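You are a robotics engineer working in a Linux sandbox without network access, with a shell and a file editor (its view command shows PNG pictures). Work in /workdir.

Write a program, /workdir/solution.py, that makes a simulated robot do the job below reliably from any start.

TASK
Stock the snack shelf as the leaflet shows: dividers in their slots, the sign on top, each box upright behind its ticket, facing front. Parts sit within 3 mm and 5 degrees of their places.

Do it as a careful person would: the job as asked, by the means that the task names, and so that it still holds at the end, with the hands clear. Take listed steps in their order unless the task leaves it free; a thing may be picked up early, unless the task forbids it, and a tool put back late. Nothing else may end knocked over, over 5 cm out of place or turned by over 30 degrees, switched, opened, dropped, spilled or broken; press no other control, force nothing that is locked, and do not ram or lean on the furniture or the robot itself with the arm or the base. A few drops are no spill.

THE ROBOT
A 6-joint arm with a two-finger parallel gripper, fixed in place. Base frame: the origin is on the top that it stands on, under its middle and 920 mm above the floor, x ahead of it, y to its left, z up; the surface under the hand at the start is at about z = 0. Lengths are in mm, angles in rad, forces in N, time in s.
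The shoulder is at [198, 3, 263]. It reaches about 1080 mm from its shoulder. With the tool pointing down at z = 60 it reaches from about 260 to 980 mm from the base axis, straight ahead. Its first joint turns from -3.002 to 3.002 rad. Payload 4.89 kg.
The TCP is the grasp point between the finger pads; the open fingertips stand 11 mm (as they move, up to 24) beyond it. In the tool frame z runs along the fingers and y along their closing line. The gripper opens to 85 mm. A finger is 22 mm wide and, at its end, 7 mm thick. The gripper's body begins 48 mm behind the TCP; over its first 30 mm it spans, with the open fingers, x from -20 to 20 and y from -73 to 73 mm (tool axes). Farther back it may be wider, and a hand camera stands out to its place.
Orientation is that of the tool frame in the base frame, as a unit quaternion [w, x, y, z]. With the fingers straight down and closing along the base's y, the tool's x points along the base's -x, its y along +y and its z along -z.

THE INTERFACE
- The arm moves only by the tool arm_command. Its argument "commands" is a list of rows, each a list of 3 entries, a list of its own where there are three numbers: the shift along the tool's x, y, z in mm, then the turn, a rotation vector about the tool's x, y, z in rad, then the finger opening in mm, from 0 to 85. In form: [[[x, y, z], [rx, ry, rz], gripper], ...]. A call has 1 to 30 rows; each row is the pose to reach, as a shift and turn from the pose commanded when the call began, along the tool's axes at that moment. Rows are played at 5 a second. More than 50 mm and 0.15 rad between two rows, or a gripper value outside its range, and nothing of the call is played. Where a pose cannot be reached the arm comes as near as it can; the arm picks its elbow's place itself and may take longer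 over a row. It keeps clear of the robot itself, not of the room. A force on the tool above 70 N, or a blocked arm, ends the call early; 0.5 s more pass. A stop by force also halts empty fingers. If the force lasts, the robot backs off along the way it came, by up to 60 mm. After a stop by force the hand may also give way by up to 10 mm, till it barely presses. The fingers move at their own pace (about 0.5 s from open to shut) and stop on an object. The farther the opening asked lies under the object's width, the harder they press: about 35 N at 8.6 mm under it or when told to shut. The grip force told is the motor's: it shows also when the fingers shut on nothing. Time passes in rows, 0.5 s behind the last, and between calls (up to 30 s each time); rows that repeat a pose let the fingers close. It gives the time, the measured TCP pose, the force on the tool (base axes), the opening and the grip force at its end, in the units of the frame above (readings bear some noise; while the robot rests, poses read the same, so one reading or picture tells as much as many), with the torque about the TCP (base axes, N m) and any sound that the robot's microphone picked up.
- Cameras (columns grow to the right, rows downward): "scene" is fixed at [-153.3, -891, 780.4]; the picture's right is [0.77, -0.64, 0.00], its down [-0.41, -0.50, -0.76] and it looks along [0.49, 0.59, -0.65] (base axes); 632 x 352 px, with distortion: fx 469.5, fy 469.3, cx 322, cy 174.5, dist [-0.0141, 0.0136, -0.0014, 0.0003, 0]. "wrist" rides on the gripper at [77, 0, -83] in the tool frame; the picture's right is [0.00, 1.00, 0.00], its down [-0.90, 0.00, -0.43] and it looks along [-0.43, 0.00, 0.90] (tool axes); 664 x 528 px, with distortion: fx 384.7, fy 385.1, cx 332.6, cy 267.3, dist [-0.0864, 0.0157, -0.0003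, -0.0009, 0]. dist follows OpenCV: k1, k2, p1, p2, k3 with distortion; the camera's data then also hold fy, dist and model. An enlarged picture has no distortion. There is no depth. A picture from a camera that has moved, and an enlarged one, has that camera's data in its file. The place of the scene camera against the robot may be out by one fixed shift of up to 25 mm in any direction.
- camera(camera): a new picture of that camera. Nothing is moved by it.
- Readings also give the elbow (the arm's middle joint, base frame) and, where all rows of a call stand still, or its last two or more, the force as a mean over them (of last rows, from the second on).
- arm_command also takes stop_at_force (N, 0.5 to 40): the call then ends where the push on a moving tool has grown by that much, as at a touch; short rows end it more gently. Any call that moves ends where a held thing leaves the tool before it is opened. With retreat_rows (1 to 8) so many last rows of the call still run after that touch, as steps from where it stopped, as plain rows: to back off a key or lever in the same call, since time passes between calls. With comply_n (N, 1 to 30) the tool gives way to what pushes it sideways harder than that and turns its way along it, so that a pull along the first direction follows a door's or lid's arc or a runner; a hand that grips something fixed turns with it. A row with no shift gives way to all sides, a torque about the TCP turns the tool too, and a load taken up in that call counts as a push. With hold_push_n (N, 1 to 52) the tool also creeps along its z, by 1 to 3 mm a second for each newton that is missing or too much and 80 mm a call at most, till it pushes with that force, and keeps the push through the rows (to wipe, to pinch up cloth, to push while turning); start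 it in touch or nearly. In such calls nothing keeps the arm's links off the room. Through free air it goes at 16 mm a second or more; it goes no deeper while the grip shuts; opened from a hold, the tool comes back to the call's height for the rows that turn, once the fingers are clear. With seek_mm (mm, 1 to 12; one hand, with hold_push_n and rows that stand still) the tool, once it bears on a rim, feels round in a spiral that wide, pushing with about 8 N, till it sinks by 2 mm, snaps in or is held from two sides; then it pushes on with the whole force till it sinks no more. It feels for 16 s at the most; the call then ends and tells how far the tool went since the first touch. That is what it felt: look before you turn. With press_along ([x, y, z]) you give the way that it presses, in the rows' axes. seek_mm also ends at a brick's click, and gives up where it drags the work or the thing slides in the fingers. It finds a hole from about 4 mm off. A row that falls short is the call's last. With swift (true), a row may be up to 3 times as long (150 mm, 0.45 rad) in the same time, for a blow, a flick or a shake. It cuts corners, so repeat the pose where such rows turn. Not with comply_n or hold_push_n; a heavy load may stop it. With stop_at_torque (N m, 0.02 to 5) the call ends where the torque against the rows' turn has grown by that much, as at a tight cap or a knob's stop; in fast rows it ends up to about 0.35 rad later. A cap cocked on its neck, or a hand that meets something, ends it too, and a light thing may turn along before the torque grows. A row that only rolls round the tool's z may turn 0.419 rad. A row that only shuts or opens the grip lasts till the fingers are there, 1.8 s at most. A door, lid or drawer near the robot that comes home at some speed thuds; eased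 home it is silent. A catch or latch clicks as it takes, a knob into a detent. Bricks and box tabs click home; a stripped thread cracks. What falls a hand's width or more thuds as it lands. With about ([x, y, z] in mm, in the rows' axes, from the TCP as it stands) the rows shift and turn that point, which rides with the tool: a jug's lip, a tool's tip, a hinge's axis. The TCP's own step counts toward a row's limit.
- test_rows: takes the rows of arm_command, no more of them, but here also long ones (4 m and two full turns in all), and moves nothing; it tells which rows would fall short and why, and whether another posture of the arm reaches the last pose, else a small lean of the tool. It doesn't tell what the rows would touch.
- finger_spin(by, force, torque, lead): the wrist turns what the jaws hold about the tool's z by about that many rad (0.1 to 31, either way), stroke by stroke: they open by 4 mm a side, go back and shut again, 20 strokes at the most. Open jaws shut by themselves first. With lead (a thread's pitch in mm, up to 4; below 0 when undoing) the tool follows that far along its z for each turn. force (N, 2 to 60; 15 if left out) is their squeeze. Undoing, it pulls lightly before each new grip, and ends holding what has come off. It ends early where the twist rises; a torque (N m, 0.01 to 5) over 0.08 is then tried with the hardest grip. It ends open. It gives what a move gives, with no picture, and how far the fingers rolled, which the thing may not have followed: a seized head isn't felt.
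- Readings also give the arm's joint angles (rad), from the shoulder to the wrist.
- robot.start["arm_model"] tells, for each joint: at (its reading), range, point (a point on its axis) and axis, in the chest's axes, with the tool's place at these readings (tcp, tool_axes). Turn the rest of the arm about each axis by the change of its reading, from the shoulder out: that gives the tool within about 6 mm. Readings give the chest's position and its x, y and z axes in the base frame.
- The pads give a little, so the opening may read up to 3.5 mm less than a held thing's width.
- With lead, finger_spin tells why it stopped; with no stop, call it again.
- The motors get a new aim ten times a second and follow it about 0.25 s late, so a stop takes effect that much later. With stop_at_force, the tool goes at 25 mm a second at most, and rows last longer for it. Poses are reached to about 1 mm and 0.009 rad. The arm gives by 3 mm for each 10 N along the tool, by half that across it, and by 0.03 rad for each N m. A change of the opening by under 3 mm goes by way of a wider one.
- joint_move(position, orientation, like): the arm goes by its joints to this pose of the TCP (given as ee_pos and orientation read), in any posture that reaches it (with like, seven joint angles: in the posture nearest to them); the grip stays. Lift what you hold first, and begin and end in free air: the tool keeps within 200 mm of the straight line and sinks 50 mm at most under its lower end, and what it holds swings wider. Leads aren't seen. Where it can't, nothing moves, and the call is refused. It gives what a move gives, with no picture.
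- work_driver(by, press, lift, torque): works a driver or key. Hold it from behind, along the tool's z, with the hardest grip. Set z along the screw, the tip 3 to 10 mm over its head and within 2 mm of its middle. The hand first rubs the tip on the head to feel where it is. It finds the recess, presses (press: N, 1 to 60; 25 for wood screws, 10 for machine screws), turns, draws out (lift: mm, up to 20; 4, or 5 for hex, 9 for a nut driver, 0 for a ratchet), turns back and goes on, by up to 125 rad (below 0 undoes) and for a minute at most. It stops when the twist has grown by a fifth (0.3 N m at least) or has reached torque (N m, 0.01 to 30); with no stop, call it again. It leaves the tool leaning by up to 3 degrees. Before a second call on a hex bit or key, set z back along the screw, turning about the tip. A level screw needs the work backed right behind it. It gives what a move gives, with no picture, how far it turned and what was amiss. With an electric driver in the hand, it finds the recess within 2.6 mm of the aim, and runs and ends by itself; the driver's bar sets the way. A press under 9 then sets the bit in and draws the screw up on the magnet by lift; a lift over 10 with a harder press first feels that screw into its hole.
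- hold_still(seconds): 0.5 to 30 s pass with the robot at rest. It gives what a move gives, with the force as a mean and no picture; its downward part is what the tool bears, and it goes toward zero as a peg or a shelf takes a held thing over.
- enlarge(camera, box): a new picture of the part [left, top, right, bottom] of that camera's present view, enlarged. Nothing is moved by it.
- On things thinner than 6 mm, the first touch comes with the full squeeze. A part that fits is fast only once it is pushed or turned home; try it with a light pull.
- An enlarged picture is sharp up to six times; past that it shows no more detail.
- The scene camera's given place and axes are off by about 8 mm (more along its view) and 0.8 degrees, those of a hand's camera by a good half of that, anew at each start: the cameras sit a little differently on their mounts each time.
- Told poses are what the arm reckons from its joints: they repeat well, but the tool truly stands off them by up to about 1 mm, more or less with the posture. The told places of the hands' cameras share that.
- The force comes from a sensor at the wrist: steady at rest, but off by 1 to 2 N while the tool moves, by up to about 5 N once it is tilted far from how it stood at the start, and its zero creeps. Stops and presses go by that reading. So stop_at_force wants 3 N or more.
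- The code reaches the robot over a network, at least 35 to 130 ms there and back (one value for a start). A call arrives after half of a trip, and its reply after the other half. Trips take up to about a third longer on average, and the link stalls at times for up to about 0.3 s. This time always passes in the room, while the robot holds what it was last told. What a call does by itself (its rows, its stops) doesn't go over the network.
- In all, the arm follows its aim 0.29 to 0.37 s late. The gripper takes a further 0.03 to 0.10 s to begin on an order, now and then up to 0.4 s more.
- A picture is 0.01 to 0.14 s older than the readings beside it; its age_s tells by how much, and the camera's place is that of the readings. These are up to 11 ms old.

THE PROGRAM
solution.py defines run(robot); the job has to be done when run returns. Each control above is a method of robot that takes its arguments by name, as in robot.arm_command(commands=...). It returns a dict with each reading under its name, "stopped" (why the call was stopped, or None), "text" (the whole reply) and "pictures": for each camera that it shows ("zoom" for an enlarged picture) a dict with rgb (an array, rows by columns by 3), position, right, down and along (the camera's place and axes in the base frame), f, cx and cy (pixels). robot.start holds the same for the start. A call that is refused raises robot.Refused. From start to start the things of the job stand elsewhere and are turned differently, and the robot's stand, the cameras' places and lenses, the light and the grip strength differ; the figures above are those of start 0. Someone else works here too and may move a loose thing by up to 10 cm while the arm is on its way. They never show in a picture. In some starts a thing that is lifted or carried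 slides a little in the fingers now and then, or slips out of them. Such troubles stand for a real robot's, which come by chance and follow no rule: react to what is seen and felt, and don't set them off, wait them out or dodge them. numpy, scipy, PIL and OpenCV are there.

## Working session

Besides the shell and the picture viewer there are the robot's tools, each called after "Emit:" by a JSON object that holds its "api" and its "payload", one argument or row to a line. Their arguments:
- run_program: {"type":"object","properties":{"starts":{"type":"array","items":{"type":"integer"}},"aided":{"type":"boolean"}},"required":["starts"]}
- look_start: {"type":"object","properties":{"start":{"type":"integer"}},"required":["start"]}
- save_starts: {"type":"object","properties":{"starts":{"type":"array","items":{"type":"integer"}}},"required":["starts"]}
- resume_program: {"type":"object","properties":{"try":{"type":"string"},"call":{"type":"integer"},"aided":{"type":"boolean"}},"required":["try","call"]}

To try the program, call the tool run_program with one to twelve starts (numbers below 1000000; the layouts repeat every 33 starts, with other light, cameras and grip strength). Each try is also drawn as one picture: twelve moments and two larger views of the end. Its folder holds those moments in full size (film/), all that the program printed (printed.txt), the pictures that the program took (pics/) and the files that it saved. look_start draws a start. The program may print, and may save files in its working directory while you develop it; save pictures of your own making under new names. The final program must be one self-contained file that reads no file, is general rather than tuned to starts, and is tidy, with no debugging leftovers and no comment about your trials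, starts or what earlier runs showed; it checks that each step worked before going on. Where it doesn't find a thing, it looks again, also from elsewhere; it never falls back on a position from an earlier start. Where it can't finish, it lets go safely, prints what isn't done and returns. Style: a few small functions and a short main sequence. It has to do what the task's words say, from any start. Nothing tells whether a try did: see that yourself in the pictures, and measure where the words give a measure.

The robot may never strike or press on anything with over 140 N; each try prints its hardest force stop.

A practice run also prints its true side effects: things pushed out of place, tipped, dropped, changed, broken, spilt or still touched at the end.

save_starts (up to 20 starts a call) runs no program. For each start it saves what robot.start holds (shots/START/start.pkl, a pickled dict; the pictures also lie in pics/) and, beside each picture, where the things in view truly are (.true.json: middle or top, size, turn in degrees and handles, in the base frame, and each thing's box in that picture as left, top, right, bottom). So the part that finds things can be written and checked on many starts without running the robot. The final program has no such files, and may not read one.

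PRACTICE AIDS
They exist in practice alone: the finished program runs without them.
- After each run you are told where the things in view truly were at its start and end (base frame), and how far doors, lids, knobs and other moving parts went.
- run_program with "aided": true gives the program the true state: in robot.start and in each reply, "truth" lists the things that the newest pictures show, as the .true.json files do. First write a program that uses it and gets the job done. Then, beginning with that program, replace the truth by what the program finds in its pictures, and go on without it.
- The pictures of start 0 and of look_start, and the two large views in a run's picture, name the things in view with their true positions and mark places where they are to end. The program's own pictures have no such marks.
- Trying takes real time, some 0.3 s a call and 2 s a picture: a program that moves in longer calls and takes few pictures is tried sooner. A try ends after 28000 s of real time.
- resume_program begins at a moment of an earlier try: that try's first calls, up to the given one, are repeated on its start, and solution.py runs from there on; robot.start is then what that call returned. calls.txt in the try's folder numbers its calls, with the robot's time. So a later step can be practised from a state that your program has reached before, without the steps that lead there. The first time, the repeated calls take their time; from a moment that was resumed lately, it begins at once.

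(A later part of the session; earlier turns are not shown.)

```bash
cd /workdir && ls && wc -l src/*.py && cat src/a_geometry.py
```

```text
__pycache__
build.sh
data.py
dev.py
fitshelf.py
geo.py
kin.py
lg.sh
lib.py
mk.py
mk2.py
pics
runs
sheet.py
shots
sim.py
solution.py
src
start0
sub.py
t1.py
t2.py
t3.py
t4.py
t5.py
t6.py
t7.py
t8.py
tmp
vis.py
  212 src/a_geometry.py
  222 src/b_vision.py
  131 src/c_arm.py
  327 src/d_job.py
   89 src/z_debug.py
  981 total
"""Stock the snack shelf as its leaflet shows: dividers, sign, back row, front row.

Things are found by fitting their edges to wrist-camera pictures. Poses are 4 x 4 matrices in
mm, angles are in degrees unless said otherwise. A part's own frame lies in the middle of its
top: x along its width, y to its back, z up. The shelf's lies in the middle of its underside.
"""
from dataclasses import dataclass, field
from functools import cached_property, lru_cache
from itertools import groupby, islice, product

import cv2
import numpy as np
from numpy.linalg import inv, norm
from scipy.optimize import least_squares
from scipy.spatial.transform import Rotation


# ---------------------------------------------------------------- geometry

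def frame(rotation, position):
    result = np.eye(4)
    result[:3, :3], result[:3, 3] = rotation.as_matrix(), position
    return result


def pose(x=0, y=0, z=0, yaw=0, pitch=0, roll=0):
    return frame(Rotation.from_euler("ZYX", [yaw, pitch, roll], degrees=True), (x, y, z))


def twist(six):
    """The pose for a shift and a rotation vector."""
    return frame(Rotation.from_rotvec(six[3:], degrees=True), six[:3])


def offset(a, b):
    """Shift and rotation vector from pose a to pose b, in a's axes."""
    step = inv(a) @ b
    return np.r_[step[:3, 3], Rotation.from_matrix(step[:3, :3]).as_rotvec(degrees=True)]


def apply(transform, points):
    return points @ transform[:3, :3].T + transform[:3, 3]


def heading(transform):
    """How far a pose is turned about the vertical, judged by its y axis."""
    return np.degrees(np.arctan2(-transform[0, 1], transform[1, 1]))


def bearing(transform):
    """The direction in which a pose lies from the robot."""
    return np.degrees(np.arctan2(transform[1, 3], transform[0, 3]))


def block(x0, x1, y0, y1, z0, z1):
    return x0, x1, [(y0, z0), (y1, z0), (y1, z1), (y0, z1)]


def patch(x0, x1, y0, y1, z0=0, z1=0):
    """Points spread over a rectangle."""
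    axes = [np.linspace(a, b, 1 + int(abs(b - a) / 2)) for a, b in ((x0, x1), (y0, y1), (z0, z1))]
    return np.array(list(product(*axes)))


class Shape:
    """Convex prisms along x, each (x0, x1, counter-clockwise outline in y and z)."""

    def __init__(self, prisms, spacing=3.0):
        points, ways, planes, corners = [], [], [], []
        for x0, x1, outline in prisms:
            ends = [np.array([(x, y, z) for y, z in outline], float) for x in (x0, x1)]
            edges = {(*a, *b) for a, b in zip(*ends)}
            edges |= {(*end[i - 1], *end[i]) for end in ends for i in range(len(end))}
            for a, b in (np.reshape(edge, (2, 3)) for edge in sorted(edges)):
                if norm(b - a) > 1:
                    count = int(np.ceil(norm(b - a) / spacing))
                    points += list(a + np.outer((np.arange(count) + 0.5) / count, b - a))
                    ways += [(b - a) / norm(b - a)] * count
            faces = [(-1, 0, 0, x0), (1, 0, 0, -x1)]
            for a, b in zip(np.roll(ends[0], 1, 0), ends[0]):
                out = np.cross(b - a, (1, 0, 0)) / norm(b - a)
                faces.append((*out, -out @ a))
            planes.append((faces + faces)[:7])
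            corners.append(np.vstack(ends))
        self.points, self.ways = np.array(points), np.array(ways)
        self.planes, self.corners = np.array(planes), corners

    def faces(self, where):
        return self.planes @ inv(where)


def distance(points, faces):
    """A lower bound of each point's distance from the solids; below zero inside them."""
    return (faces[..., :3] @ points.T + faces[..., 3:]).max(1).min(0)


def hidden(points, eye, faces):
    """Which points a solid hides from the eye."""
    a = faces[..., :3] @ points.T + faces[..., 3:] + 0.15
    b = faces[..., :3] @ eye[:, None] + faces[..., 3:] + 0.15
    cut = a / (a - b + 1e-12)
    enters = np.where((a > 0) & (b < 0), cut, 0).max(1)
    leaves = np.where((a < 0) & (b > 0), cut, 1).min(1)
    return ((enters < leaves) & ~((a > 0) & (b > 0)).any(1)).any(0)


# ---------------------------------------------------------------- the things

TRAY_FLOOR = 4
WHITE = None
HALF_TURN = pose(yaw=180)
# Each step of the shelf: the middle of its lane, its floor, its slots, and its boxes from left
# to right as (name, width, height, hue, saturation, side of the lid that bears the date label).
STEPS = [
    (20.3, 78, (-103.9, -29.3, 51.3, 113.9),
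     [("pretzels", 88, 100, 217, 0.56, 1), ("wafers", 66, 96, 50, 0.69, 1),
      ("cocoa", 72, 104, 22, 0.46, 1), ("oats", 54, 92, 182, 0.49, 1),
      ("cheese bites", 78, 100, 3, 0.6, -1)]),
    (-54.8, 22, (-137.9, -51.3, 23.3, 119.9),
     [("gummies", 54, 60, 343, 0.33, -1), ("mints", 78, 70, 120, 0.39, -1),
      ("toffee", 66, 66, 30, 0.7, -1), ("fig rolls", 88, 74, 275, 0.41, -1),
      ("almonds", 72, 68, 0, 0, 1)]),
]
INNER_END, SLOT_DEPTH, SOCKET_Y, SOCKET_TOP, SOCKET_DEPTH = 198.2, 14, 69.4, 112, 30


@dataclass(eq=False)
class Thing:
    name: str
    shape: Shape
    size: tuple                                   # width, thickness, height
    paint: list = field(default_factory=list)     # (colour, weight, points)
    lettering: np.ndarray = None                  # points in print that a half turn would miss
    place: np.ndarray = None                      # where it belongs, in the shelf's frame
    socket: float = 0                             # how deep it plugs in there
    at: np.ndarray = None                         # where it was last seen
    done: bool = False


def make_shelf():
    end, wall = INNER_END, [(-76.3, 0), (76.3, 0), (76.3, 112), (-1.4, 112), (-76.3, 50)]
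    prisms = [(-end - 5, -end, wall), (end, end + 5, wall)]
    for y, floor, slots, _ in STEPS:
        prisms += [block(-end, end, y - 21.8, y - 18, 0, floor + 12),
                   block(-end, end, y + 18, y + 21.8, 0, floor + 12),
                   block(-end, end, y - 18, y + 18, 0, floor)]
        prisms += [block(x - 2.3, x + 2.3, y - 18, y + 18, floor - 0.5, floor) for x in slots]
    for x in (-70, 70):
        prisms += [block(x - a, x + a, SOCKET_Y - b, SOCKET_Y + b, low, SOCKET_TOP)
                   for a, b, low in ((9.8, 5.2, 0), (6.8, 2.3, SOCKET_TOP - 0.5))]
    return Thing("shelf", Shape(prisms, spacing=5), (406, 153, 0))


def make_divider(name, x, y, floor):
    around = [patch(-15, 15, 6, 8), patch(-15, 15, -8, -6),
              patch(20, 28, -2, 2), patch(-28, -20, -2, 2)]
    paint = [(WHITE, 1, patch(-15, 15, -1, 1)), (WHITE, -1, np.vstack(around))]
    return Thing(name, Shape([block(-17, 17, -2, 2, -52, 0)], spacing=1.4), (34, 4, 52), paint,
                 place=pose(x, y, floor - SLOT_DEPTH + 52, yaw=90), socket=SLOT_DEPTH)


def make_sign():
    prisms = [block(-100, 100, -2, 2, -50, 0)]
    prisms += [block(x - 6, x + 6, -2, 2, -145, -50) for x in (-70, 70)]
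    paint = [(WHITE, 1, patch(-98, 98, -1, 1)),
             (WHITE, -0.7, np.vstack([patch(-98, 98, 5, 7), patch(-98, 98, -7, -5)]))]
    return Thing("sign", Shape(prisms, spacing=2), (200, 4, 145), paint,
                 lettering=patch(-60, 60, -2, -2, -34, -14),
                 place=pose(0, SOCKET_Y, SOCKET_TOP - SOCKET_DEPTH + 145), socket=SOCKET_DEPTH)


def make_box(name, width, height, hue, saturation, side, x, y, floor):
    half, colour = width / 2, (hue, saturation) if saturation else WHITE
    prisms = [block(-half, half, -15, 15, -height, 0)]
    paint = [(colour, 1, patch(2 - half, half - 2, -13, -6))]
    if saturation:
        label = sorted((0.07 * width * side, 0.45 * width * side))
        prisms.append(block(*label, -3.7, 10.3, -0.5, 0))
        paint = [(colour, 0.7, paint[0][2]), (WHITE, 0.3, patch(label[0] + 1, label[1] - 1, -2, 9))]
    return Thing(name, Shape(prisms), (width, 30, height), paint,
                 lettering=patch(6 - half, half - 6, 2.2, 4.4), place=pose(x, y, floor + height))


def make_parts():
    """All parts, in the order of the leaflet's steps."""
    dividers, boxes = [], []
    for row, (y, floor, slots, snacks) in zip(("back", "front"), STEPS):
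        dividers += [make_divider(f"{row} divider {i + 1}", x, y, floor)
                     for i, x in enumerate(slots)]
        sides = np.array([-INNER_END - 2, *slots, INNER_END + 2])
        boxes += [make_box(*snack, x, y, floor)
                  for snack, x in zip(snacks, (sides[:-1] + sides[1:]) / 2)]
    return dividers + [make_sign()] + boxes


def fingertip(opening):
    """How far the fingertips stand beyond the TCP."""
    return 24.4 - 13.4 * ((opening - 8) / 77) ** 2


@lru_cache
def hand_shape(opening):
    """Fingers, links and body, then the wrist and the camera, in the tool frame."""
    y, tip, knuckle = opening / 2, fingertip(opening), 62 + 0.13 * opening
    right = [(11, [(y, tip - 38), (y + 7.5, tip - 38), (y + 7.5, tip), (y, tip)]),
             (14, [(y, tip - 56), (y + 31, tip - 51), (y + 7.5, tip - 33), (y, tip - 33)]),
             (20, [(8, -90), (knuckle, -90), (knuckle, -64), (y + 31, tip - 51), (y, tip - 51)])]
    prisms = [(-x, x, side) for x, outline in right
              for side in (outline, [(-a, b) for a, b in outline[::-1]])]
    prisms += [block(-20, 20, -38, 38, -78, -48), block(-40, 40, -40, 40, -200, -78),
               block(40, 100, -45, 45, -115, -75)]
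    return Shape(prisms, spacing=6)
```

```bash
cd /workdir && cat src/b_vision.py
```

```text
# ---------------------------------------------------------------- seeing

def sample(image, pixels):
    """Values of an image at pixels given as an array of rows by columns by 2."""
    return cv2.remap(image, pixels.astype(np.float32), None, cv2.INTER_LINEAR,
                     borderMode=cv2.BORDER_REPLICATE)


def likeness(rgb, colour):
    """From 0 to 1: how well pixels match a hue and saturation, or white, in any light."""
    hue, saturation, value = cv2.split(cv2.cvtColor(rgb / 255, cv2.COLOR_RGB2HSV))
    if colour is WHITE:
        return np.clip(1.6 * value - 0.5, 0, 1) * np.clip(1.6 - 4 * saturation, 0, 1)
    off_hue = ((hue - colour[0] + 180) % 360 - 180) / (4 + 3 / colour[1])
    off_saturation = np.log((saturation + 0.02) / colour[1]) / 0.4
    return np.exp(-0.5 * (off_hue ** 2 + off_saturation ** 2)) * np.clip(value / 0.15 - 1, 0, 1)


class View:
    """A wrist picture without distortion. `mount` is the camera's error, shared by all views."""

    def __init__(self, picture, tool, opening, mount):
        axes = np.array([picture["right"], picture["down"], picture["along"]]).T
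        self.told, self.mount = frame(Rotation.from_matrix(axes), picture["position"]), mount
        lens = np.array([[picture["f"], 0, picture["cx"]],
                         [0, picture.get("fy", picture["f"]), picture["cy"]], [0, 0, 1]])
        rows, columns = picture["rgb"].shape[:2]
        self.lens = lens + [[0, 0, 24], [0, 0, 16], [0, 0, 0]]
        x, y = cv2.initUndistortRectifyMap(lens, np.array(picture.get("dist", np.zeros(5))), None,
                                           self.lens, (columns + 48, rows + 32), cv2.CV_32FC1)
        rgb = cv2.remap(picture["rgb"], x, y, cv2.INTER_CUBIC, borderMode=cv2.BORDER_REPLICATE)
        self.rgb = cv2.GaussianBlur(rgb.astype(np.float32), (0, 0), 0.7)
        self.slopes = [cv2.Sobel(self.rgb, -1, dx, 1 - dx) / 8 for dx in (1, 0)]
        self.level = cv2.blur(self.rgb.mean(2), (7, 7)) + 25
        free = ((x > 2) & (y > 2) & (x < columns - 3) & (y < rows - 3)).astype(np.uint8)
        for corners in hand_shape(round(opening)).corners[:7]:
            outline = cv2.convexHull(self.project(apply(tool, corners)).astype(np.int32))
            cv2.fillConvexPoly(free, outline, 0)
        self.free = cv2.erode(free, np.ones((9, 9)), borderValue=0).astype(np.float32)

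    @property
    def camera(self):
        return self.told @ self.mount

    def project(self, points):
        rays = apply(inv(self.camera), points) @ self.lens.T
        return rays[:, :2] / np.maximum(rays[:, 2:], 1)

    def shows(self, points, faces):
        seen = sample(self.free, self.project(points)[None])[0] > 0.5
        seen[seen] = ~hidden(points[seen], self.camera[:3, 3], faces)
        return seen

    @cached_property
    def level_edges(self):
        """Edge strength times cos and sin of twice the heading that a level edge would have."""
        dx, dy = self.slopes
        twice = ((dx + 1j * dy) ** 2).sum(2)
        slope = np.sqrt(twice)
        v, u = np.indices(slope.shape)
        line = np.dstack([slope.real, slope.imag, -slope.real * u - slope.imag * v])
        normal = line @ (self.lens @ self.camera[:3, :3].T)
        angle = 2 * np.arctan2(normal[..., 1], normal[..., 0])
        strength = abs(slope) / (abs(slope) + 0.08 * self.level)
        return np.dstack([-strength * np.cos(angle), -strength * np.sin(angle)]).astype(np.float32)


def from_above(views, images, corner, cells, cell, z):
    """The mean of the views' images on a level grid of square cells at height z."""
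    total, count = 0, 0.2
    grid = np.array([[cell, 0, corner[0]], [0, cell, corner[1]], [0, 0, z], [0, 0, 1]])
    for view, image in zip(views, images):
        warp = view.lens @ inv(view.camera)[:3] @ grid
        blur = 0.5 * cell * view.lens[0, 0] / max(view.camera[2, 3] - z, 50)
        seen, values = (cv2.warpPerspective(layer, warp, (cells, cells), flags=cv2.WARP_INVERSE_MAP
                                            | cv2.INTER_LINEAR).reshape(cells, cells, -1)
                        for layer in (view.free, cv2.GaussianBlur(image, (0, 0), blur)))
        total, count = total + seen * values, count + seen
    return total / count


def search(thing, views, guess, radius, cell, turn=180, keep=4):
    """The likeliest poses within a radius and a turn about the vertical from the guess."""
    tilt = pose(z=guess[2, 3], yaw=-heading(guess)) @ pose(*-guess[:3, 3]) @ guess
    points, ways = apply(tilt, thing.shape.points), thing.shape.ways @ tilt[:3, :3].T
    top = (abs(ways[:, 2]) < 0.1) & (distance(points + (0, 0, 1), thing.shape.faces(tilt)) > 0.5)
    points, ways = points[top], np.exp(2j * np.arctan2(ways[top, 1], ways[top, 0]))
    rim = int((norm(points[:, :2], axis=1).max() + 15) / cell)
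    inner = int(radius / cell)
    grid = guess[:2, 3] - (inner + rim) * cell, 2 * (inner + rim) + 1, cell
    edges, layers = [view.level_edges for view in views], []
    for z in np.unique(points[:, 2].round()):
        level = points[:, 2].round() == z
        layers.append((from_above(views, edges, *grid, z), points[level], ways[level] / len(ways)))
    for colour, weight, spots in thing.paint:
        spots, images = apply(tilt, spots), [likeness(view.rgb, colour) for view in views]
        layers.append((from_above(views, images, *grid, spots[:, 2].max()), spots,
                       np.full(len(spots), 0.6 * weight / len(spots))))
    yaws = heading(guess) + np.linspace(-turn, turn, 2 + int(turn * rim / 50))
    best, best_yaw = np.full((2, 2 * inner + 1, 2 * inner + 1), -1, np.float32)
    for yaw in yaws:
        score = 0
        for image, spots, weights in layers:
            if np.iscomplexobj(weights):
                weights = (weights * np.exp(2j * np.radians(yaw))).view(float)
            kernel = np.zeros((2 * rim + 1, 2 * rim + 1, image.shape[2]), np.float32)
            u, v = (apply(pose(yaw=yaw), spots)[:, :2] / cell + rim).round().astype(int).T
            np.add.at(kernel, (v, u), weights.reshape(len(spots), -1))
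            score = score + cv2.matchTemplate(image, kernel, cv2.TM_CCORR)
        best_yaw[score > best], best = yaw, np.maximum(score, best)
    v, u = np.nonzero(best == cv2.dilate(best, np.ones((9, 9))))
    return [pose(*guess[:2, 3] + (np.array([u[i], v[i]]) - inner) * cell, 0, best_yaw[v[i], u[i]])
            @ tilt for i in np.argsort(-best[v, u])[:keep]]


def edge_profiles(shape, where, view, others, steps):
    """For each visible edge point: the picture's edges at those steps (mm) across it, and how
    far the point moves across for each of the six ways to move the shape."""
    points = apply(where, shape.points)
    seen = view.shows(points, np.vstack([shape.faces(where), *others]))
    if not seen.any():
        return np.zeros((0, len(steps))), np.zeros((0, 6))
    points, pixels = points[seen], view.project(points[seen])
    along = view.project(points + shape.ways[seen] @ where[:3, :3].T) - pixels
    along /= norm(along, axis=1, keepdims=True) + 1e-9
    across = along[:, ::-1] * (1, -1)
    scale = np.maximum(view.lens[0, 0] / apply(inv(view.camera), points)[:, 2:], 1.6)
    moves = [((view.project(apply(where @ twist(0.1 * way), shape.points[seen])) - pixels)
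              * across).sum(1) for way in np.eye(6)]
    probes = pixels[:, None] + (scale * steps)[..., None] * across[:, None]
    dx, dy = (sample(slope, probes) for slope in view.slopes)
    crossing, running = (norm(dx * way[:, None, :1] + dy * way[:, None, 1:], axis=2)
                         for way in (across, along))
    peaks = (crossing >= np.roll(crossing, 1, 1)) & (crossing > np.roll(crossing, -1, 1))
    peaks[:, [0, -1]] = False
    slope = (np.maximum(crossing - running, 0) / sample(view.level, probes)) ** 2
    return peaks * slope / (slope + 0.04 ** 2), np.array(moves).T / (0.1 * scale)


def fit(shape, start, views, slack, reaches=(5, 2.5, 1.5), others=()):
    """Move a shape onto the pictures' edges. `slack` is the doubt about the start pose in its
    six ways. Gives the pose and the share of its visible edges that the pictures bear out."""
    shift, stiffness = np.zeros(6), np.diag(1 / np.maximum(slack, 1e-3) ** 2)
    for reach in reaches:
        steps = np.linspace(-reach, reach, 41)
        peaks, moves = map(np.vstack, zip(*(
            edge_profiles(shape, start @ twist(shift), view, others, steps) for view in views)))
        change = np.zeros(6)
        for spread in np.geomspace(reach / 2, reach / 5, 10):
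            pull = peaks * np.exp(-0.5 * ((steps - (moves @ change)[:, None]) / spread) ** 2)
            trust = pull.sum(1) / (pull.sum(1) + 0.4)
            aims = pull @ steps / (pull.sum(1) + 1e-9)
            change = np.linalg.solve(moves.T * trust @ moves + stiffness,
                                     moves.T @ (trust * aims) - stiffness @ shift)
        shift += change
    near = abs(steps - (moves @ change)[:, None]) < 0.8
    return start @ twist(shift), (peaks * near).max(1).sum() / (len(peaks) + 8)


def mean_over(points, faces, views, measure, unseen):
    """The mean of measure(view, pixels) over a patch; views count by how large they show it."""
    total, weight = 20 * unseen, 20
    for view in views:
        pixels = view.project(points[view.shows(points, faces)]).astype(np.float32)
        if len(pixels) > 2:
            area = cv2.contourArea(cv2.convexHull(pixels))
            total, weight = total + area * measure(view, pixels[None]).mean(), weight + area
    return total / weight


def looks_right(thing, where, views, others):
    """How well a thing's colours and its lettering show, were it at that pose."""
    def colour_match(colour):
        return lambda view, pixels: likeness(sample(view.rgb, pixels), colour)

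    def print_contrast(view, pixels):
        slope = norm(np.dstack([sample(slope, pixels) for slope in view.slopes]), axis=2)
        return slope / (slope + 0.1 * sample(view.level, pixels))

    faces = np.vstack([thing.shape.faces(where), *others])
    colours = sum(weight * mean_over(apply(where, spots), faces, views, colour_match(colour), 0)
                  for colour, weight, spots in thing.paint)
    if thing.lettering is None:
        return colours, 0
    return colours, mean_over(apply(where, thing.lettering), faces, views, print_contrast, 0.25)


def sightings(part, views, guess, radius, others, keep=4):
    """Convincing poses of a part near a guess, the best first."""
    found = []
    for start in search(part, views, guess, radius, 1.5 if radius < 200 else 2.5, keep=keep):
        for turned in [start] if part.lettering is None else [start, start @ HALF_TURN]:
            where, support = fit(part.shape, turned, views, (3, 3, 0.3, 0, 0, 4), others=others)
            colours, lettering = looks_right(part, where, views, others)
            rating = support * np.sqrt(max(colours, 0))
            if rating > 0.25:
                found.append((rating + lettering / 5, where))
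    return [where for _, where in sorted(found, key=lambda one: -one[0])]


def calibrate(shelf, views):
    """Find the camera's mount error and the shelf's pose from views of the shelf."""
    def misses(values):
        views[0].mount[:] = twist(values[:6])
        where = shelf.at @ pose(*values[6:])
        return np.concatenate([(view.project(apply(where, points)) - pixels).ravel() / 10
                               for view, points, pixels in matches] + [values[8:9]])

    for slack in (3, 1):
        matches = []
        for view in views:
            guess = search(shelf, [view], shelf.at, 24, 2, turn=4)[0] if slack > 1 else shelf.at
            where = fit(shelf.shape, guess, [view], slack * np.array([1, 1, 1, 0.2, 0.2, 0.3]),
                        (4, 3, 2, 1.5))[0]
            seen = view.shows(apply(where, shelf.shape.points), shelf.shape.faces(where))
            points = shelf.shape.points[seen]
            matches.append((view, points, view.project(apply(where, points))))
        values = least_squares(misses, np.r_[offset(np.eye(4), views[0].mount), np.zeros(4)]).x
        misses(values)
        shelf.at = shelf.at @ pose(*values[6:])
```

```bash
cd /workdir && cat src/c_arm.py src/z_debug.py build.sh
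```

```text
# ---------------------------------------------------------------- the arm

DOWN = pose(pitch=180)      # fingers straight down, the camera toward -x
CRUISE = 118                # whatever crosses the table stays above this height
CEILING = 372               # the TCP stays below this one


class Trouble(Exception):
    """A step did not work."""


def joints(tool, flipped):
    """The six joint angles (rad) for a tool pose, elbow up, with the wrist flipped or not."""
    wrist = tool[:3, 3] - 242.1 * tool[:3, 2] - (60, 0, 263)
    pan = np.arctan2(wrist[1], wrist[0]) - np.arcsin(134 / max(norm(wrist[:2]), 134))
    ahead, side = np.array([[np.cos(pan), np.sin(pan), 0], [-np.sin(pan), np.cos(pan), 0]])
    sign = -1 if flipped else 1
    link = sign * np.cross(tool[:3, 2], side)
    link /= norm(link)
    out, up = (wrist - 100 * link) @ ahead, wrist[2] - 100 * link[2]
    elbow = np.arccos(np.clip((out ** 2 + up ** 2 - 425 ** 2 - 392 ** 2) / (2 * 425 * 392), -1, 1))
    lift = np.arctan2(out, up) - np.arctan2(392 * np.sin(elbow), 425 + 392 * np.cos(elbow))
    bend = lift + elbow + np.arctan2(sign * link[2], sign * link @ ahead) - np.pi * flipped
    return np.array([pan, lift, elbow, bend, sign * np.arccos(tool[:3, 2] @ side),
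                     np.arctan2(link @ tool[:3, 1], -link @ tool[:3, 0])])


def reachable(tool, flipped, spare=0.0):
    """Whether the joints allow a pose, with so many rad to spare."""
    _, _, elbow, bend, _, roll = joints(tool, flipped)
    off_axis = norm(tool[:2, 3] - 242.1 * tool[:2, 2] - (60, 0))
    return (0.2 < elbow < 2.79 - spare and bend > spare - 1.14 and abs(roll) < 3.03 - 3 * spare
            and off_axis > 145)


def raised(tool, by=0, to=-np.inf):
    return pose(z=max(by, to - tool[2, 3])) @ tool


def line(a, b, flipped, step=42):
    """Poses from a to b, on an arc round the base, turning the way that the wrist allows."""
    change = np.degrees(joints(b, flipped) - joints(a, flipped))
    swing, turn = bearing(b) - bearing(a), heading(b) - heading(a)
    turn += 360 * round((change[0] - change[5] - turn) / 360)
    tilt = offset(a, pose(yaw=-turn) @ b)[3:]
    shift = (pose(yaw=-swing) @ b - a)[:3, 3]
    length = np.hypot(norm(shift), np.radians(swing) * max(norm(a[:2, 3]), norm(b[:2, 3])))
    count = 1 + int(max(length, 6 * (abs(turn) + norm(tilt))) / step)
    path = []
    for t in np.arange(1, count + 1) / count:
        path.append(pose(yaw=t * turn) @ a @ twist([0, 0, 0, *t * tilt]))
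        path[-1][:3, 3] = apply(pose(yaw=t * swing), a[:3, 3] + t * shift)
    return path


def through(stations, flipped, step=42):
    return [tool for a, b in zip(stations, stations[1:]) if not np.allclose(a, b)
            for tool in line(a, b, flipped, step)]


def gap(shape, where, things):
    """How near a shape at that pose comes to the things."""
    points, faces, least = apply(where, shape.points), shape.faces(where), 99
    for thing in things:
        if norm(thing.at[:2, 3] - where[:2, 3]) < thing.size[0] / 2 + 150:
            least = min(least, distance(points, thing.shape.faces(thing.at)).min(),
                        distance(apply(thing.at, thing.shape.points), faces).min())
    return least


class Arm:
    def __init__(self, robot):
        self.robot, self.mount, self.opening = robot, np.eye(4), 85
        self.read(robot.start)

    def read(self, reply):
        self.tool = frame(Rotation.from_quat(np.roll(reply["orientation"], -1)), reply["ee_pos"])
        self.width, self.flipped = reply["width"], reply["joint angles"][5] < 0
        return reply.get("stopped")

    def rows(self, path):
        rows, turn = [], np.zeros(3)
        for step in (offset(self.tool, tool) for tool in path):
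            long_way = step[3:] * (1 - 360 / (norm(step[3:]) + 1e-9))
            turn = min(step[3:], long_way, key=lambda one: norm(one - turn))
            rows.append([step[:3].tolist(), np.radians(turn).tolist(), self.opening])
        return rows

    def allows(self, path):
        """Ask the robot whether it can follow a path without meeting itself."""
        sparse = path[::-1][::1 + len(path) // 30][::-1]
        return "every row" in self.robot.test_rows(commands=self.rows(sparse))["text"]

    def follow(self, path, **stops):
        """Play a path; gives the reason if it was stopped."""
        path = path + path[-1:]
        for first in range(0, len(path), 24):
            rows = self.rows(path[first:first + 24])
            stopped = self.read(self.robot.arm_command(commands=rows, **stops))
            if stopped:
                return stopped
        return None

    def play(self, path, **stops):
        stopped = self.follow(path, **stops)
        if stopped:
            raise Trouble(stopped)

    def move(self, goal, step=42, **stops):
        self.play(line(self.tool, goal, self.flipped, step), **stops)

    def grip(self, opening):
        self.opening = float(opening)
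        self.follow([self.tool] * 2)

    def feel_in(self):
        """Press down and feel round for the opening that the held part has missed."""
        self.read(self.robot.arm_command(commands=self.rows([self.tool] * 10), hold_push_n=8,
                                         seek_mm=4, press_along=(-self.tool[2, :3]).tolist()))

    def flip_wrist(self):
        angles = np.insert(joints(self.tool, not self.flipped), 2, 0)
        quaternion = np.roll(Rotation.from_matrix(self.tool[:3, :3]).as_quat(), 1)
        self.read(self.robot.joint_move(position=self.tool[:3, 3].tolist(),
                                        orientation=quaternion.tolist(), like=angles.tolist()))

    def look(self):
        picture = self.robot.camera(camera="wrist")["pictures"]["wrist"]
        return View(picture, self.tool, self.width, self.mount)


# ---- practice-only logging
import pickle as _pk, time as _time, traceback as _tb
np.set_printoptions(precision=1, suppress=True, linewidth=200)
_S = dict(n=0, job=None, truth=[], t0=_time.time())
_log = open("log.txt", "w")
def _say(*a):
    print(*a, file=_log, flush=True)
def _p(T):
    return "None" if T is None else "(%.1f %.1f %.1f | %.1f)" % (*T[:3, 3], heading(T))
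class _Robot:
    def __init__(s, r):
        s.r, s.start, s.calls, s.last = r, r.start, 0, r.start
        s.Refused = r.Refused
    def __getattr__(s, name):
        def call(**kw):
            o = getattr(s.r, name)(**kw); s.calls += 1
            job = _S["job"]
            if name == "camera" or name == "enlarge":
                _S["n"] += 1
                pic = list(o["pictures"].values())[0]
                st = dict(shelf=job.shelf.at, parts=[p.at for p in job.parts], mount=job.arm.mount.copy(), held=job.held, load=job.load and job.load.name, done=[p.done for p in job.parts])
                q = {k: v for k, v in pic.items() if k != "rgb"}
                q["png"] = cv2.imencode(".png", pic["rgb"])[1]
                _pk.dump(dict(pic=q, state={k: v for k, v in s.last.items() if k not in ("pictures", "truth")}, truth=o.get("truth"), job=st), open("v%03d.pkl" % _S["n"], "wb"))
                _say("   #%d view %d" % (s.calls, _S["n"]))
                _S["truth"] = o.get("truth") or []
                if job.load:
                    c = apply(job.arm.tool @ job.held, np.array([0, 0, -job.load.size[2] / 2]))
                    ts = [t for t in _S["truth"] if "centre" in t and norm(t["centre"] - c) < 35 and "stepped" not in t["name"]]
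                    if ts:
                        t = min(ts, key=lambda t: norm(t["centre"] - c)); _say("      held truth - belief", t["centre"] - c, t.get("yaw"), t.get("tilt"))
                for t in _S["truth"]:
                    if "yaw" in t and "divider" not in t["name"]:
                        old = _S.get(t["name"]); _S[t["name"]] = t
                        if old and norm(np.subtract(old["centre"], t["centre"])) > 2.5:
                            _say("      TRUTH", t["name"], old["centre"], old["yaw"], "->", t["centre"], t["yaw"], t.get("tilt"))
            elif name == "test_rows":
                if "every row" not in o["text"]: _say("   #%d test:" % s.calls, o["text"][:260])
            else:
                s.last = o
                if "seek_mm" in kw: _say("   SEEK", o["text"][:420].replace("\n", " | "))
                _say("   #%d %s n=%d t=%.0f" % (s.calls, name[:5], len(kw.get("commands", [])), o["clock"]), o["ee_pos"], "F", o["contact_force"], "w", o["width"], o["grasp_force"], o["stopped"] or "", o.get("sound") or "", *[l for l in o["text"].split("\n") if "sound" in l or "heard" in l])
            return o
        return call
def _wrap(cls, name, show):
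    f = getattr(cls, name)
    def g(self, *a, **k):
        r = f(self, *a, **k)
        try: show(self, r, *a)
        except Exception as e: _say("logfail", name, e)
        return r
    setattr(cls, name, g)
_init = Job.__init__
def _i(self, robot):
    _init(self, robot); _S["job"] = self
ONLY = []
Job.__init__ = _i
_stock = Job.stock
def _st(self, part):
    if ONLY and not any(k in part.name for k in ONLY): return
    _say("==", part.name, _p(part.at), "real %.0f cpu %.0f" % (_time.time() - _S["t0"], _time.process_time()))
    try: _stock(self, part)
    except Trouble as e:
        _say("!! TROUBLE", part.name, e); raise
Job.stock = _st
_wrap(Job, "plan", lambda s, r, p, *a: _say("  plan flip", r.flipped, "lean", r.lean, "pick", offset(DOWN, r.pick), "at", _p(p.at)))
_wrap(Job, "spot", lambda s, r, ps, *a: _say("  spot", *[p.name + _p(p.at) for p in ps]))
_wrap(Job, "find_shelf", lambda s, r, *a: _say("  shelf", _p(s.shelf.at), "mount", offset(np.eye(4), s.arm.mount)))
def _fol(s, r, path):
    if not r: _say("        err", s.tool[:3, 3] - path[-1][:3, 3], np.round(offset(path[-1], s.tool)[3:] * 10), "dz")
_wrap(Arm, "follow", _fol)
_wrap(Job, "pick", lambda s, r, *a: s.arm.look())
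_wrap(Job, "lower", lambda s, r, seat: _say("   lower", r, "short", offset(seat, s.arm.tool @ s.held)))
_fit = fit
def fit(shape, start, views, slack, reaches=(5, 2.5, 1.5), others=()):
    r = _fit(shape, start, views, slack, reaches, others)
    import sys
    who = sys._getframe(1).f_code.co_name
    if who not in ("calibrate", "sightings") or (who == "sightings" and len(views) == 1):
        _say("     fit", who, offset(start, r[0]), "support %.2f" % r[1], _p(r[0]))
    return r
_run = run
def run(robot):
    try: _run(_Robot(robot))
    except Exception:
        _say(_tb.format_exc()); print(_tb.format_exc()[-700:])
    _say("END real %.0f cpu %.0f" % (_time.time() - _S["t0"], _time.process_time()))
#!/bin/sh
cd /workdir
if [ "$1" = final ]; then cat src/[a-d]_*.py > solution.py; else cat src/[a-d]_*.py src/z_debug.py > solution.py; fi
python3 -m py_compile solution.py && wc -l solution.py
```

```bash
cd /workdir && cat src/d_job.py
```

```text
# ---------------------------------------------------------------- the job

@dataclass
class Plan:
    flipped: bool
    pick: np.ndarray        # the tool's pose for the grasp, in the part's frame
    held: np.ndarray        # the part's pose in the tool frame, once gripped
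    lean: float             # how far the part leans to the front as it is set down


def overhead(x, y, z=340):
    """The tool pose with the camera looking straight down, the fingers leading to the left."""
    return pose(x, y, z, yaw=np.degrees(np.arctan2(y, x)) + 90, pitch=25) @ DOWN


def grasps(part):
    """Ways to hold a part from above as (cost, tool pose in the part's frame)."""
    width, thickness, _ = part.size
    wide = width > 150      # held off centre, so that the camera sees its end and a leg
    shifts, best_tilt = ((-30,), -20) if wide else ((0,), 0) if part.socket else ((0, -12, 12), 0)
    depths = (32,) if wide else (27, 22, 17, 13) if part.socket else (32, 26, 20, 14)
    for side, shift, tilt, depth in product((0, 180), shifts, range(-40, 41, 10), depths):
        yield (abs(tilt - best_tilt) / 10 + abs(shift - shifts[0]) / 6 + (depths[0] - depth) / 4,
               pose(yaw=side) @ pose(shift, 0, -depth, pitch=tilt) @ DOWN
               @ pose(z=-fingertip(thickness)))


def above(grasp):
    """The pose over a grasp from which the part is in view."""
    return raised(grasp, 75, to=CRUISE + 28)


def leaning(part, lean):
    """A part tipped to its front about its foot."""
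    height = part.size[2]
    rise = part.size[1] / 2 * np.sin(np.radians(abs(lean)))
    return pose(z=rise - height, roll=lean) @ pose(z=height)


class Job:
    def __init__(self, robot):
        self.arm, self.shelf, self.parts = Arm(robot), make_shelf(), make_parts()
        self.load, self.held = None, None

    def things(self, *without):
        """What is known to stand on the table."""
        return [thing for thing in [self.shelf] + self.parts
                if thing.at is not None and thing is not self.load and thing not in without]

    def screens(self, *without):
        """The solids that may hide something from the camera."""
        faces = [thing.shape.faces(thing.at) for thing in self.things(*without)]
        if self.load and self.load not in without:
            faces.append(self.load.shape.faces(self.arm.tool @ self.held))
        return faces

    # ------------------------------------------------------------ getting about

    def routes(self, start, goal, flipped, opening, load=None, held=None):
        """Clear ways from start to goal, the lowest first: up, across and down."""
        moving = [(hand_shape(opening), np.eye(4))] + ([(load.shape, held)] if load else [])
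        hang = max(tool[2, 3] - apply(tool @ on, shape.points)[:, 2].min()
                   for tool in (start, goal) for shape, on in moving)
        detours = [None, (pose(yaw=(bearing(start) + bearing(goal)) / 2) @ pose(480))[:2, 3]]
        if self.shelf.at is not None:
            detours += list(apply(self.shelf.at, np.array([(-270, -65, 0), (270, -65, 0)]))[:, :2])
        things = self.things(load)
        for z, detour in product(np.arange(CRUISE + hang, CEILING, 20), detours):
            across = [raised(start, to=z), raised(goal, to=z)]
            if detour is not None:
                across.insert(1, pose(*detour - goal[:2, 3]) @ across[1])
            path = through([start, *across, goal], flipped) or [goal]
            if all(reachable(tool, flipped) for tool in path) and all(
                    gap(shape, tool @ on, things) > 10
                    for tool in through(across, flipped, 15) for shape, on in moving):
                yield path

    def travel(self, *goals):
        """Go to the first of the goals that can be reached."""
        arm, opening = self.arm, round(max(self.arm.width, self.arm.opening))
        for goal in goals:
            routes = self.routes(arm.tool, goal, arm.flipped, opening, self.load, self.held)
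            for path in filter(arm.allows, islice(routes, 8)):
                return arm.play(path)
        raise Trouble("no way there")

    def set_wrist(self, flipped):
        """Flip the wrist high above the table, where both postures reach."""
        if flipped != self.arm.flipped:
            self.travel(*(pose(yaw=around) @ pose(450, 0, 340, pitch=-20) @ pose(yaw=yaw) @ DOWN
                          for around in (35, 0, 60) for yaw in (-90, 90)))
            self.arm.flip_wrist()

    # ------------------------------------------------------------ finding things

    def look_from(self, tools):
        self.set_wrist(False)
        self.arm.opening, views = 85, []
        for tool in tools:
            self.travel(tool)
            views.append(self.arm.look())
        return views

    def look_at(self, part, grasp):
        """Look from above a grasp; from a little aside if the part would show only its edge."""
        aside = (part.size[2] + 90) / 3 if part.socket else 0
        tools = [above(grasp) @ pose(y=y) for y in (aside, -aside)]
        self.arm.opening = 60
        self.travel(*sorted(tools, key=lambda tool: abs(norm(tool[:2, 3]) - 420)))
        return self.arm.look()

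    def look_round(self, radius=470):
        bearings = np.radians(np.linspace(-70, 90, 9))
        return self.look_from([overhead(radius * np.cos(b), radius * np.sin(b)) for b in bearings])

    def find_shelf(self, views):
        """Find the shelf, then settle its pose and the camera's from four closer views."""
        shelf = self.shelf
        shelf.at = search(shelf, views, pose(350), 500, 5)[0]
        facing = shelf.at @ pose(yaw=90 if shelf.at[:2, 1] @ shelf.at[:2, 3] > 0 else -90)
        close = self.look_from([facing @ pose(x, y, z, yaw, pitch) @ DOWN for x, y, z, yaw, pitch in
                                [(30, -40, 250, 90, 0), (70, -100, 250, 0, 20),
                                 (70, 100, 250, 0, 20), (30, 40, 250, -90, 0)]])
        calibrate(shelf, close)
        if fit(shelf.shape, shelf.at, close, np.zeros(6), [1.5], self.screens(shelf))[1] < 0.5:
            shelf.at = None
            raise Trouble("the shelf was not found")

    def spot(self, parts, views, centre, radius):
        """Look for standing parts in the views. The small ones, which hide least, come last."""
        for part in parts:
            part.at = None
        for size, alike in groupby(sorted(parts, key=lambda p: p.size[::-1], reverse=True),
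                                   key=lambda p: p.size):
            alike = list(alike)
            guess = pose(*centre, TRAY_FLOOR + size[2])
            for where in sightings(alike[0], views, guess, radius, self.screens(), 4 * len(alike)):
                if alike and gap(alike[0].shape, where, self.things()) > -1:
                    alike.pop(0).at = where

    def seek(self, part, near):
        """Find a part again: round where it was, then on the whole table."""
        if near is not None:
            x, y = near[:2, 3]
            views = self.look_from([overhead(x, y) @ pose(-shift) for shift in (-40, 40)])
            self.spot([part], views, (x, y), 180)
        for radius in (470, 560):
            if part.at is None:
                self.spot([part], self.look_round(radius), (300, 0), 750)
        if part.at is None:
            raise Trouble("not found")

    def track_shelf(self, view):
        shelf = self.shelf
        where, support = fit(shelf.shape, shelf.at, [view], (1, 1, 0.3, 0, 0, 0.2), (3, 1.5),
                             self.screens(shelf))
        if support < 0.4:
            raise Trouble("the shelf has moved")
        return where

    # ------------------------------------------------------------ planning

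    def seat(self, part, lean, shelf=None):
        return (self.shelf.at if shelf is None else shelf) @ part.place @ leaning(part, lean)

    def hover(self, part, lean, held):
        """The lowest tool pose above the part's place that keeps the part clear of all."""
        seat = self.seat(part, lean)
        lift = next(lift for lift in range(20, 200, 5)
                    if gap(part.shape, raised(seat, lift), self.things(part)) > 18)
        return raised(seat, lift) @ inv(held)

    def plans(self, part):
        """Ways to pick and place a part that the joints allow, the best first."""
        thickness, things, ranked = part.size[1], self.things(part), []
        twins = [np.eye(4)] + [HALF_TURN] * (part.lettering is None)
        leans = (0,) if part.socket else (0, 3, 5, 7, 9)
        room = lru_cache(lambda opening, tool: gap(
            hand_shape(opening), np.frombuffer(tool).reshape(4, 4), things))
        for (cost, grasp), twin, lean, flipped in product(grasps(part), twins, leans, (False, True)):
            pick, put = part.at @ twin @ grasp, self.seat(part, lean) @ grasp
            if all(reachable(tool, flipped, 0.03) for tool in (pick, above(pick), put)):
                cost += lean ** 2 / 16 + 3 * (flipped != self.arm.flipped)
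                ranked.append((cost, pick, put, Plan(flipped, twin @ grasp, inv(grasp), lean)))
        found = []
        for cost, pick, put, plan in sorted(ranked, key=lambda one: one[0]):
            if len(found) > 5 and cost > sorted(one[0] for one in found)[5]:
                break
            gaps = room(thickness + 14, pick.tobytes()), room(thickness + 10, put.tobytes())
            if min(gaps) > 1.5:
                found.append((cost + sum(max(0, 7 - one) for one in gaps), plan))
        return [plan for _, plan in sorted(found, key=lambda one: one[0])]

    def plan(self, part):
        for plan in self.plans(part):
            way = self.routes(part.at @ plan.pick, self.hover(part, plan.lean, plan.held),
                             plan.flipped, part.size[1], part, plan.held)
            if next(way, None):
                return plan
        raise Trouble("no way to take it")

    # ------------------------------------------------------------ handling

    def approach(self, part):
        """Go above the part, and look until it is where the plan has it."""
        for _ in range(4):
            if part.at is None:
                self.seek(part, None)
            plan, expected = self.plan(part), part.at
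            self.set_wrist(plan.flipped)
            view = self.look_at(part, expected @ plan.pick)
            seen = sightings(part, [view], expected, 12, self.screens(part), 2)
            if not seen:
                part.at = None
                self.seek(part, expected)
                continue
            twins = [seen[0]] + [seen[0] @ HALF_TURN] * (part.lettering is None)
            part.at = min(twins, key=lambda where: abs(offset(expected, where)[5]))
            if norm(offset(expected, part.at)) < 6:
                return plan
        raise Trouble("it does not stay put")

    def pick(self, part, plan):
        arm, thickness = self.arm, part.size[1]
        grasp = part.at @ plan.pick
        arm.opening = thickness + 14
        arm.move(raised(grasp, to=arm.tool[2, 3]), 20)
        arm.move(raised(grasp, 45), 12)
        arm.move(grasp, 5, stop_at_force=6)
        arm.grip(0 if part.socket else thickness - 9)
        gripped = arm.width
        if not max(thickness - 7, 2) < gripped < thickness + 3:
            raise Trouble("the grasp missed")
        self.load, self.held = part, plan.held
        arm.move(raised(arm.tool, 25), 8)
        if arm.width < gripped - 1:
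            raise Trouble("it slid in the fingers")

    def check_hold(self, view):
        """Measure how the part sits in the fingers; it may have slid."""
        part, tool = self.load, self.arm.tool
        where = fit(part.shape, tool @ self.held, [view], (0.7, 0.5, 4, 0.1, 1.5, 0.1),
                    (6, 3, 1.5), self.screens(part))[0]
        self.held = inv(tool) @ where

    def lower(self, seat):
        """Lower the load until it bears; tells whether it has reached that seat."""
        arm, part, goal = self.arm, self.load, seat @ inv(self.held)
        arm.move(raised(goal, to=arm.tool[2, 3]), 10)
        slow = raised(goal, min(part.socket + 8, arm.tool[2, 3] - goal[2, 3]))
        path = through([arm.tool, slow], arm.flipped, 5)
        path += line(slow, raised(goal, -10), arm.flipped, 2.5)
        arm.follow(path, stop_at_force=6 if part.socket else 4)
        if part.socket and arm.tool[2, 3] - goal[2, 3] > 4:
            arm.feel_in()
        return arm.tool[2, 3] - goal[2, 3] < 8

    def put(self, part, plan):
        for _ in range(4):
            self.travel(self.hover(part, plan.lean, self.held))
            view = self.arm.look()
            self.check_hold(view)
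            if self.lower(self.seat(part, plan.lean, self.track_shelf(view))):
                return self.release()
        raise Trouble("it does not go in")

    def release(self):
        arm, part = self.arm, self.load
        part.at, self.load = arm.tool @ self.held, None
        arm.grip(part.size[1] + 10)
        arm.move(raised(arm.tool, 45), 12)

    def recover(self):
        """Put back what is still held, and get the hand clear."""
        arm, part = self.arm, self.load
        if part and arm.width > 0.5:
            was = part.at
            back = was @ inv(self.held)
            if norm(back[:2, 3] - arm.tool[:2, 3]) > 10:
                self.travel(raised(back, 50))
            self.lower(was)
            self.release()
            part.at = was
        else:
            self.load = None
            arm.grip(min(max(arm.width + 10, 18), 85) if arm.opening < arm.width - 1 else arm.opening)
            arm.move(raised(arm.tool, to=CRUISE + 28), 15)

    def verify(self, part, views):
        """Whether the part stands in its place."""
        place = self.seat(part, 0)
        where, support = fit(part.shape, place, views, (2, 2, 2, 2, 2, 2),
                             others=self.screens(part))
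        miss = offset(place, where)
        part.done = support > 0.35 and norm(miss[:3]) < 4 and norm(miss[3:]) < 4
        part.at = place if part.done else where
        return part.done

    def stock(self, part):
        plan = self.approach(part)
        self.pick(part, plan)
        self.put(part, plan)
        if not self.verify(part, [self.look_at(part, part.at @ inv(plan.held))]):
            raise Trouble("it is not in its place")

    def survey(self):
        views = self.look_round()
        self.find_shelf(views)
        self.spot(self.parts, views, (300, 0), 750)


def run(robot):
    job = Job(robot)
    job.survey()
    for part in job.parts:
        for attempt in range(2):
            try:
                job.stock(part)
                break
            except Trouble as trouble:
                print(f"{part.name}: {trouble}")
                if "place" in str(trouble):
                    break
                job.recover()
    print("Not done:", [part.name for part in job.parts if not part.done])
```

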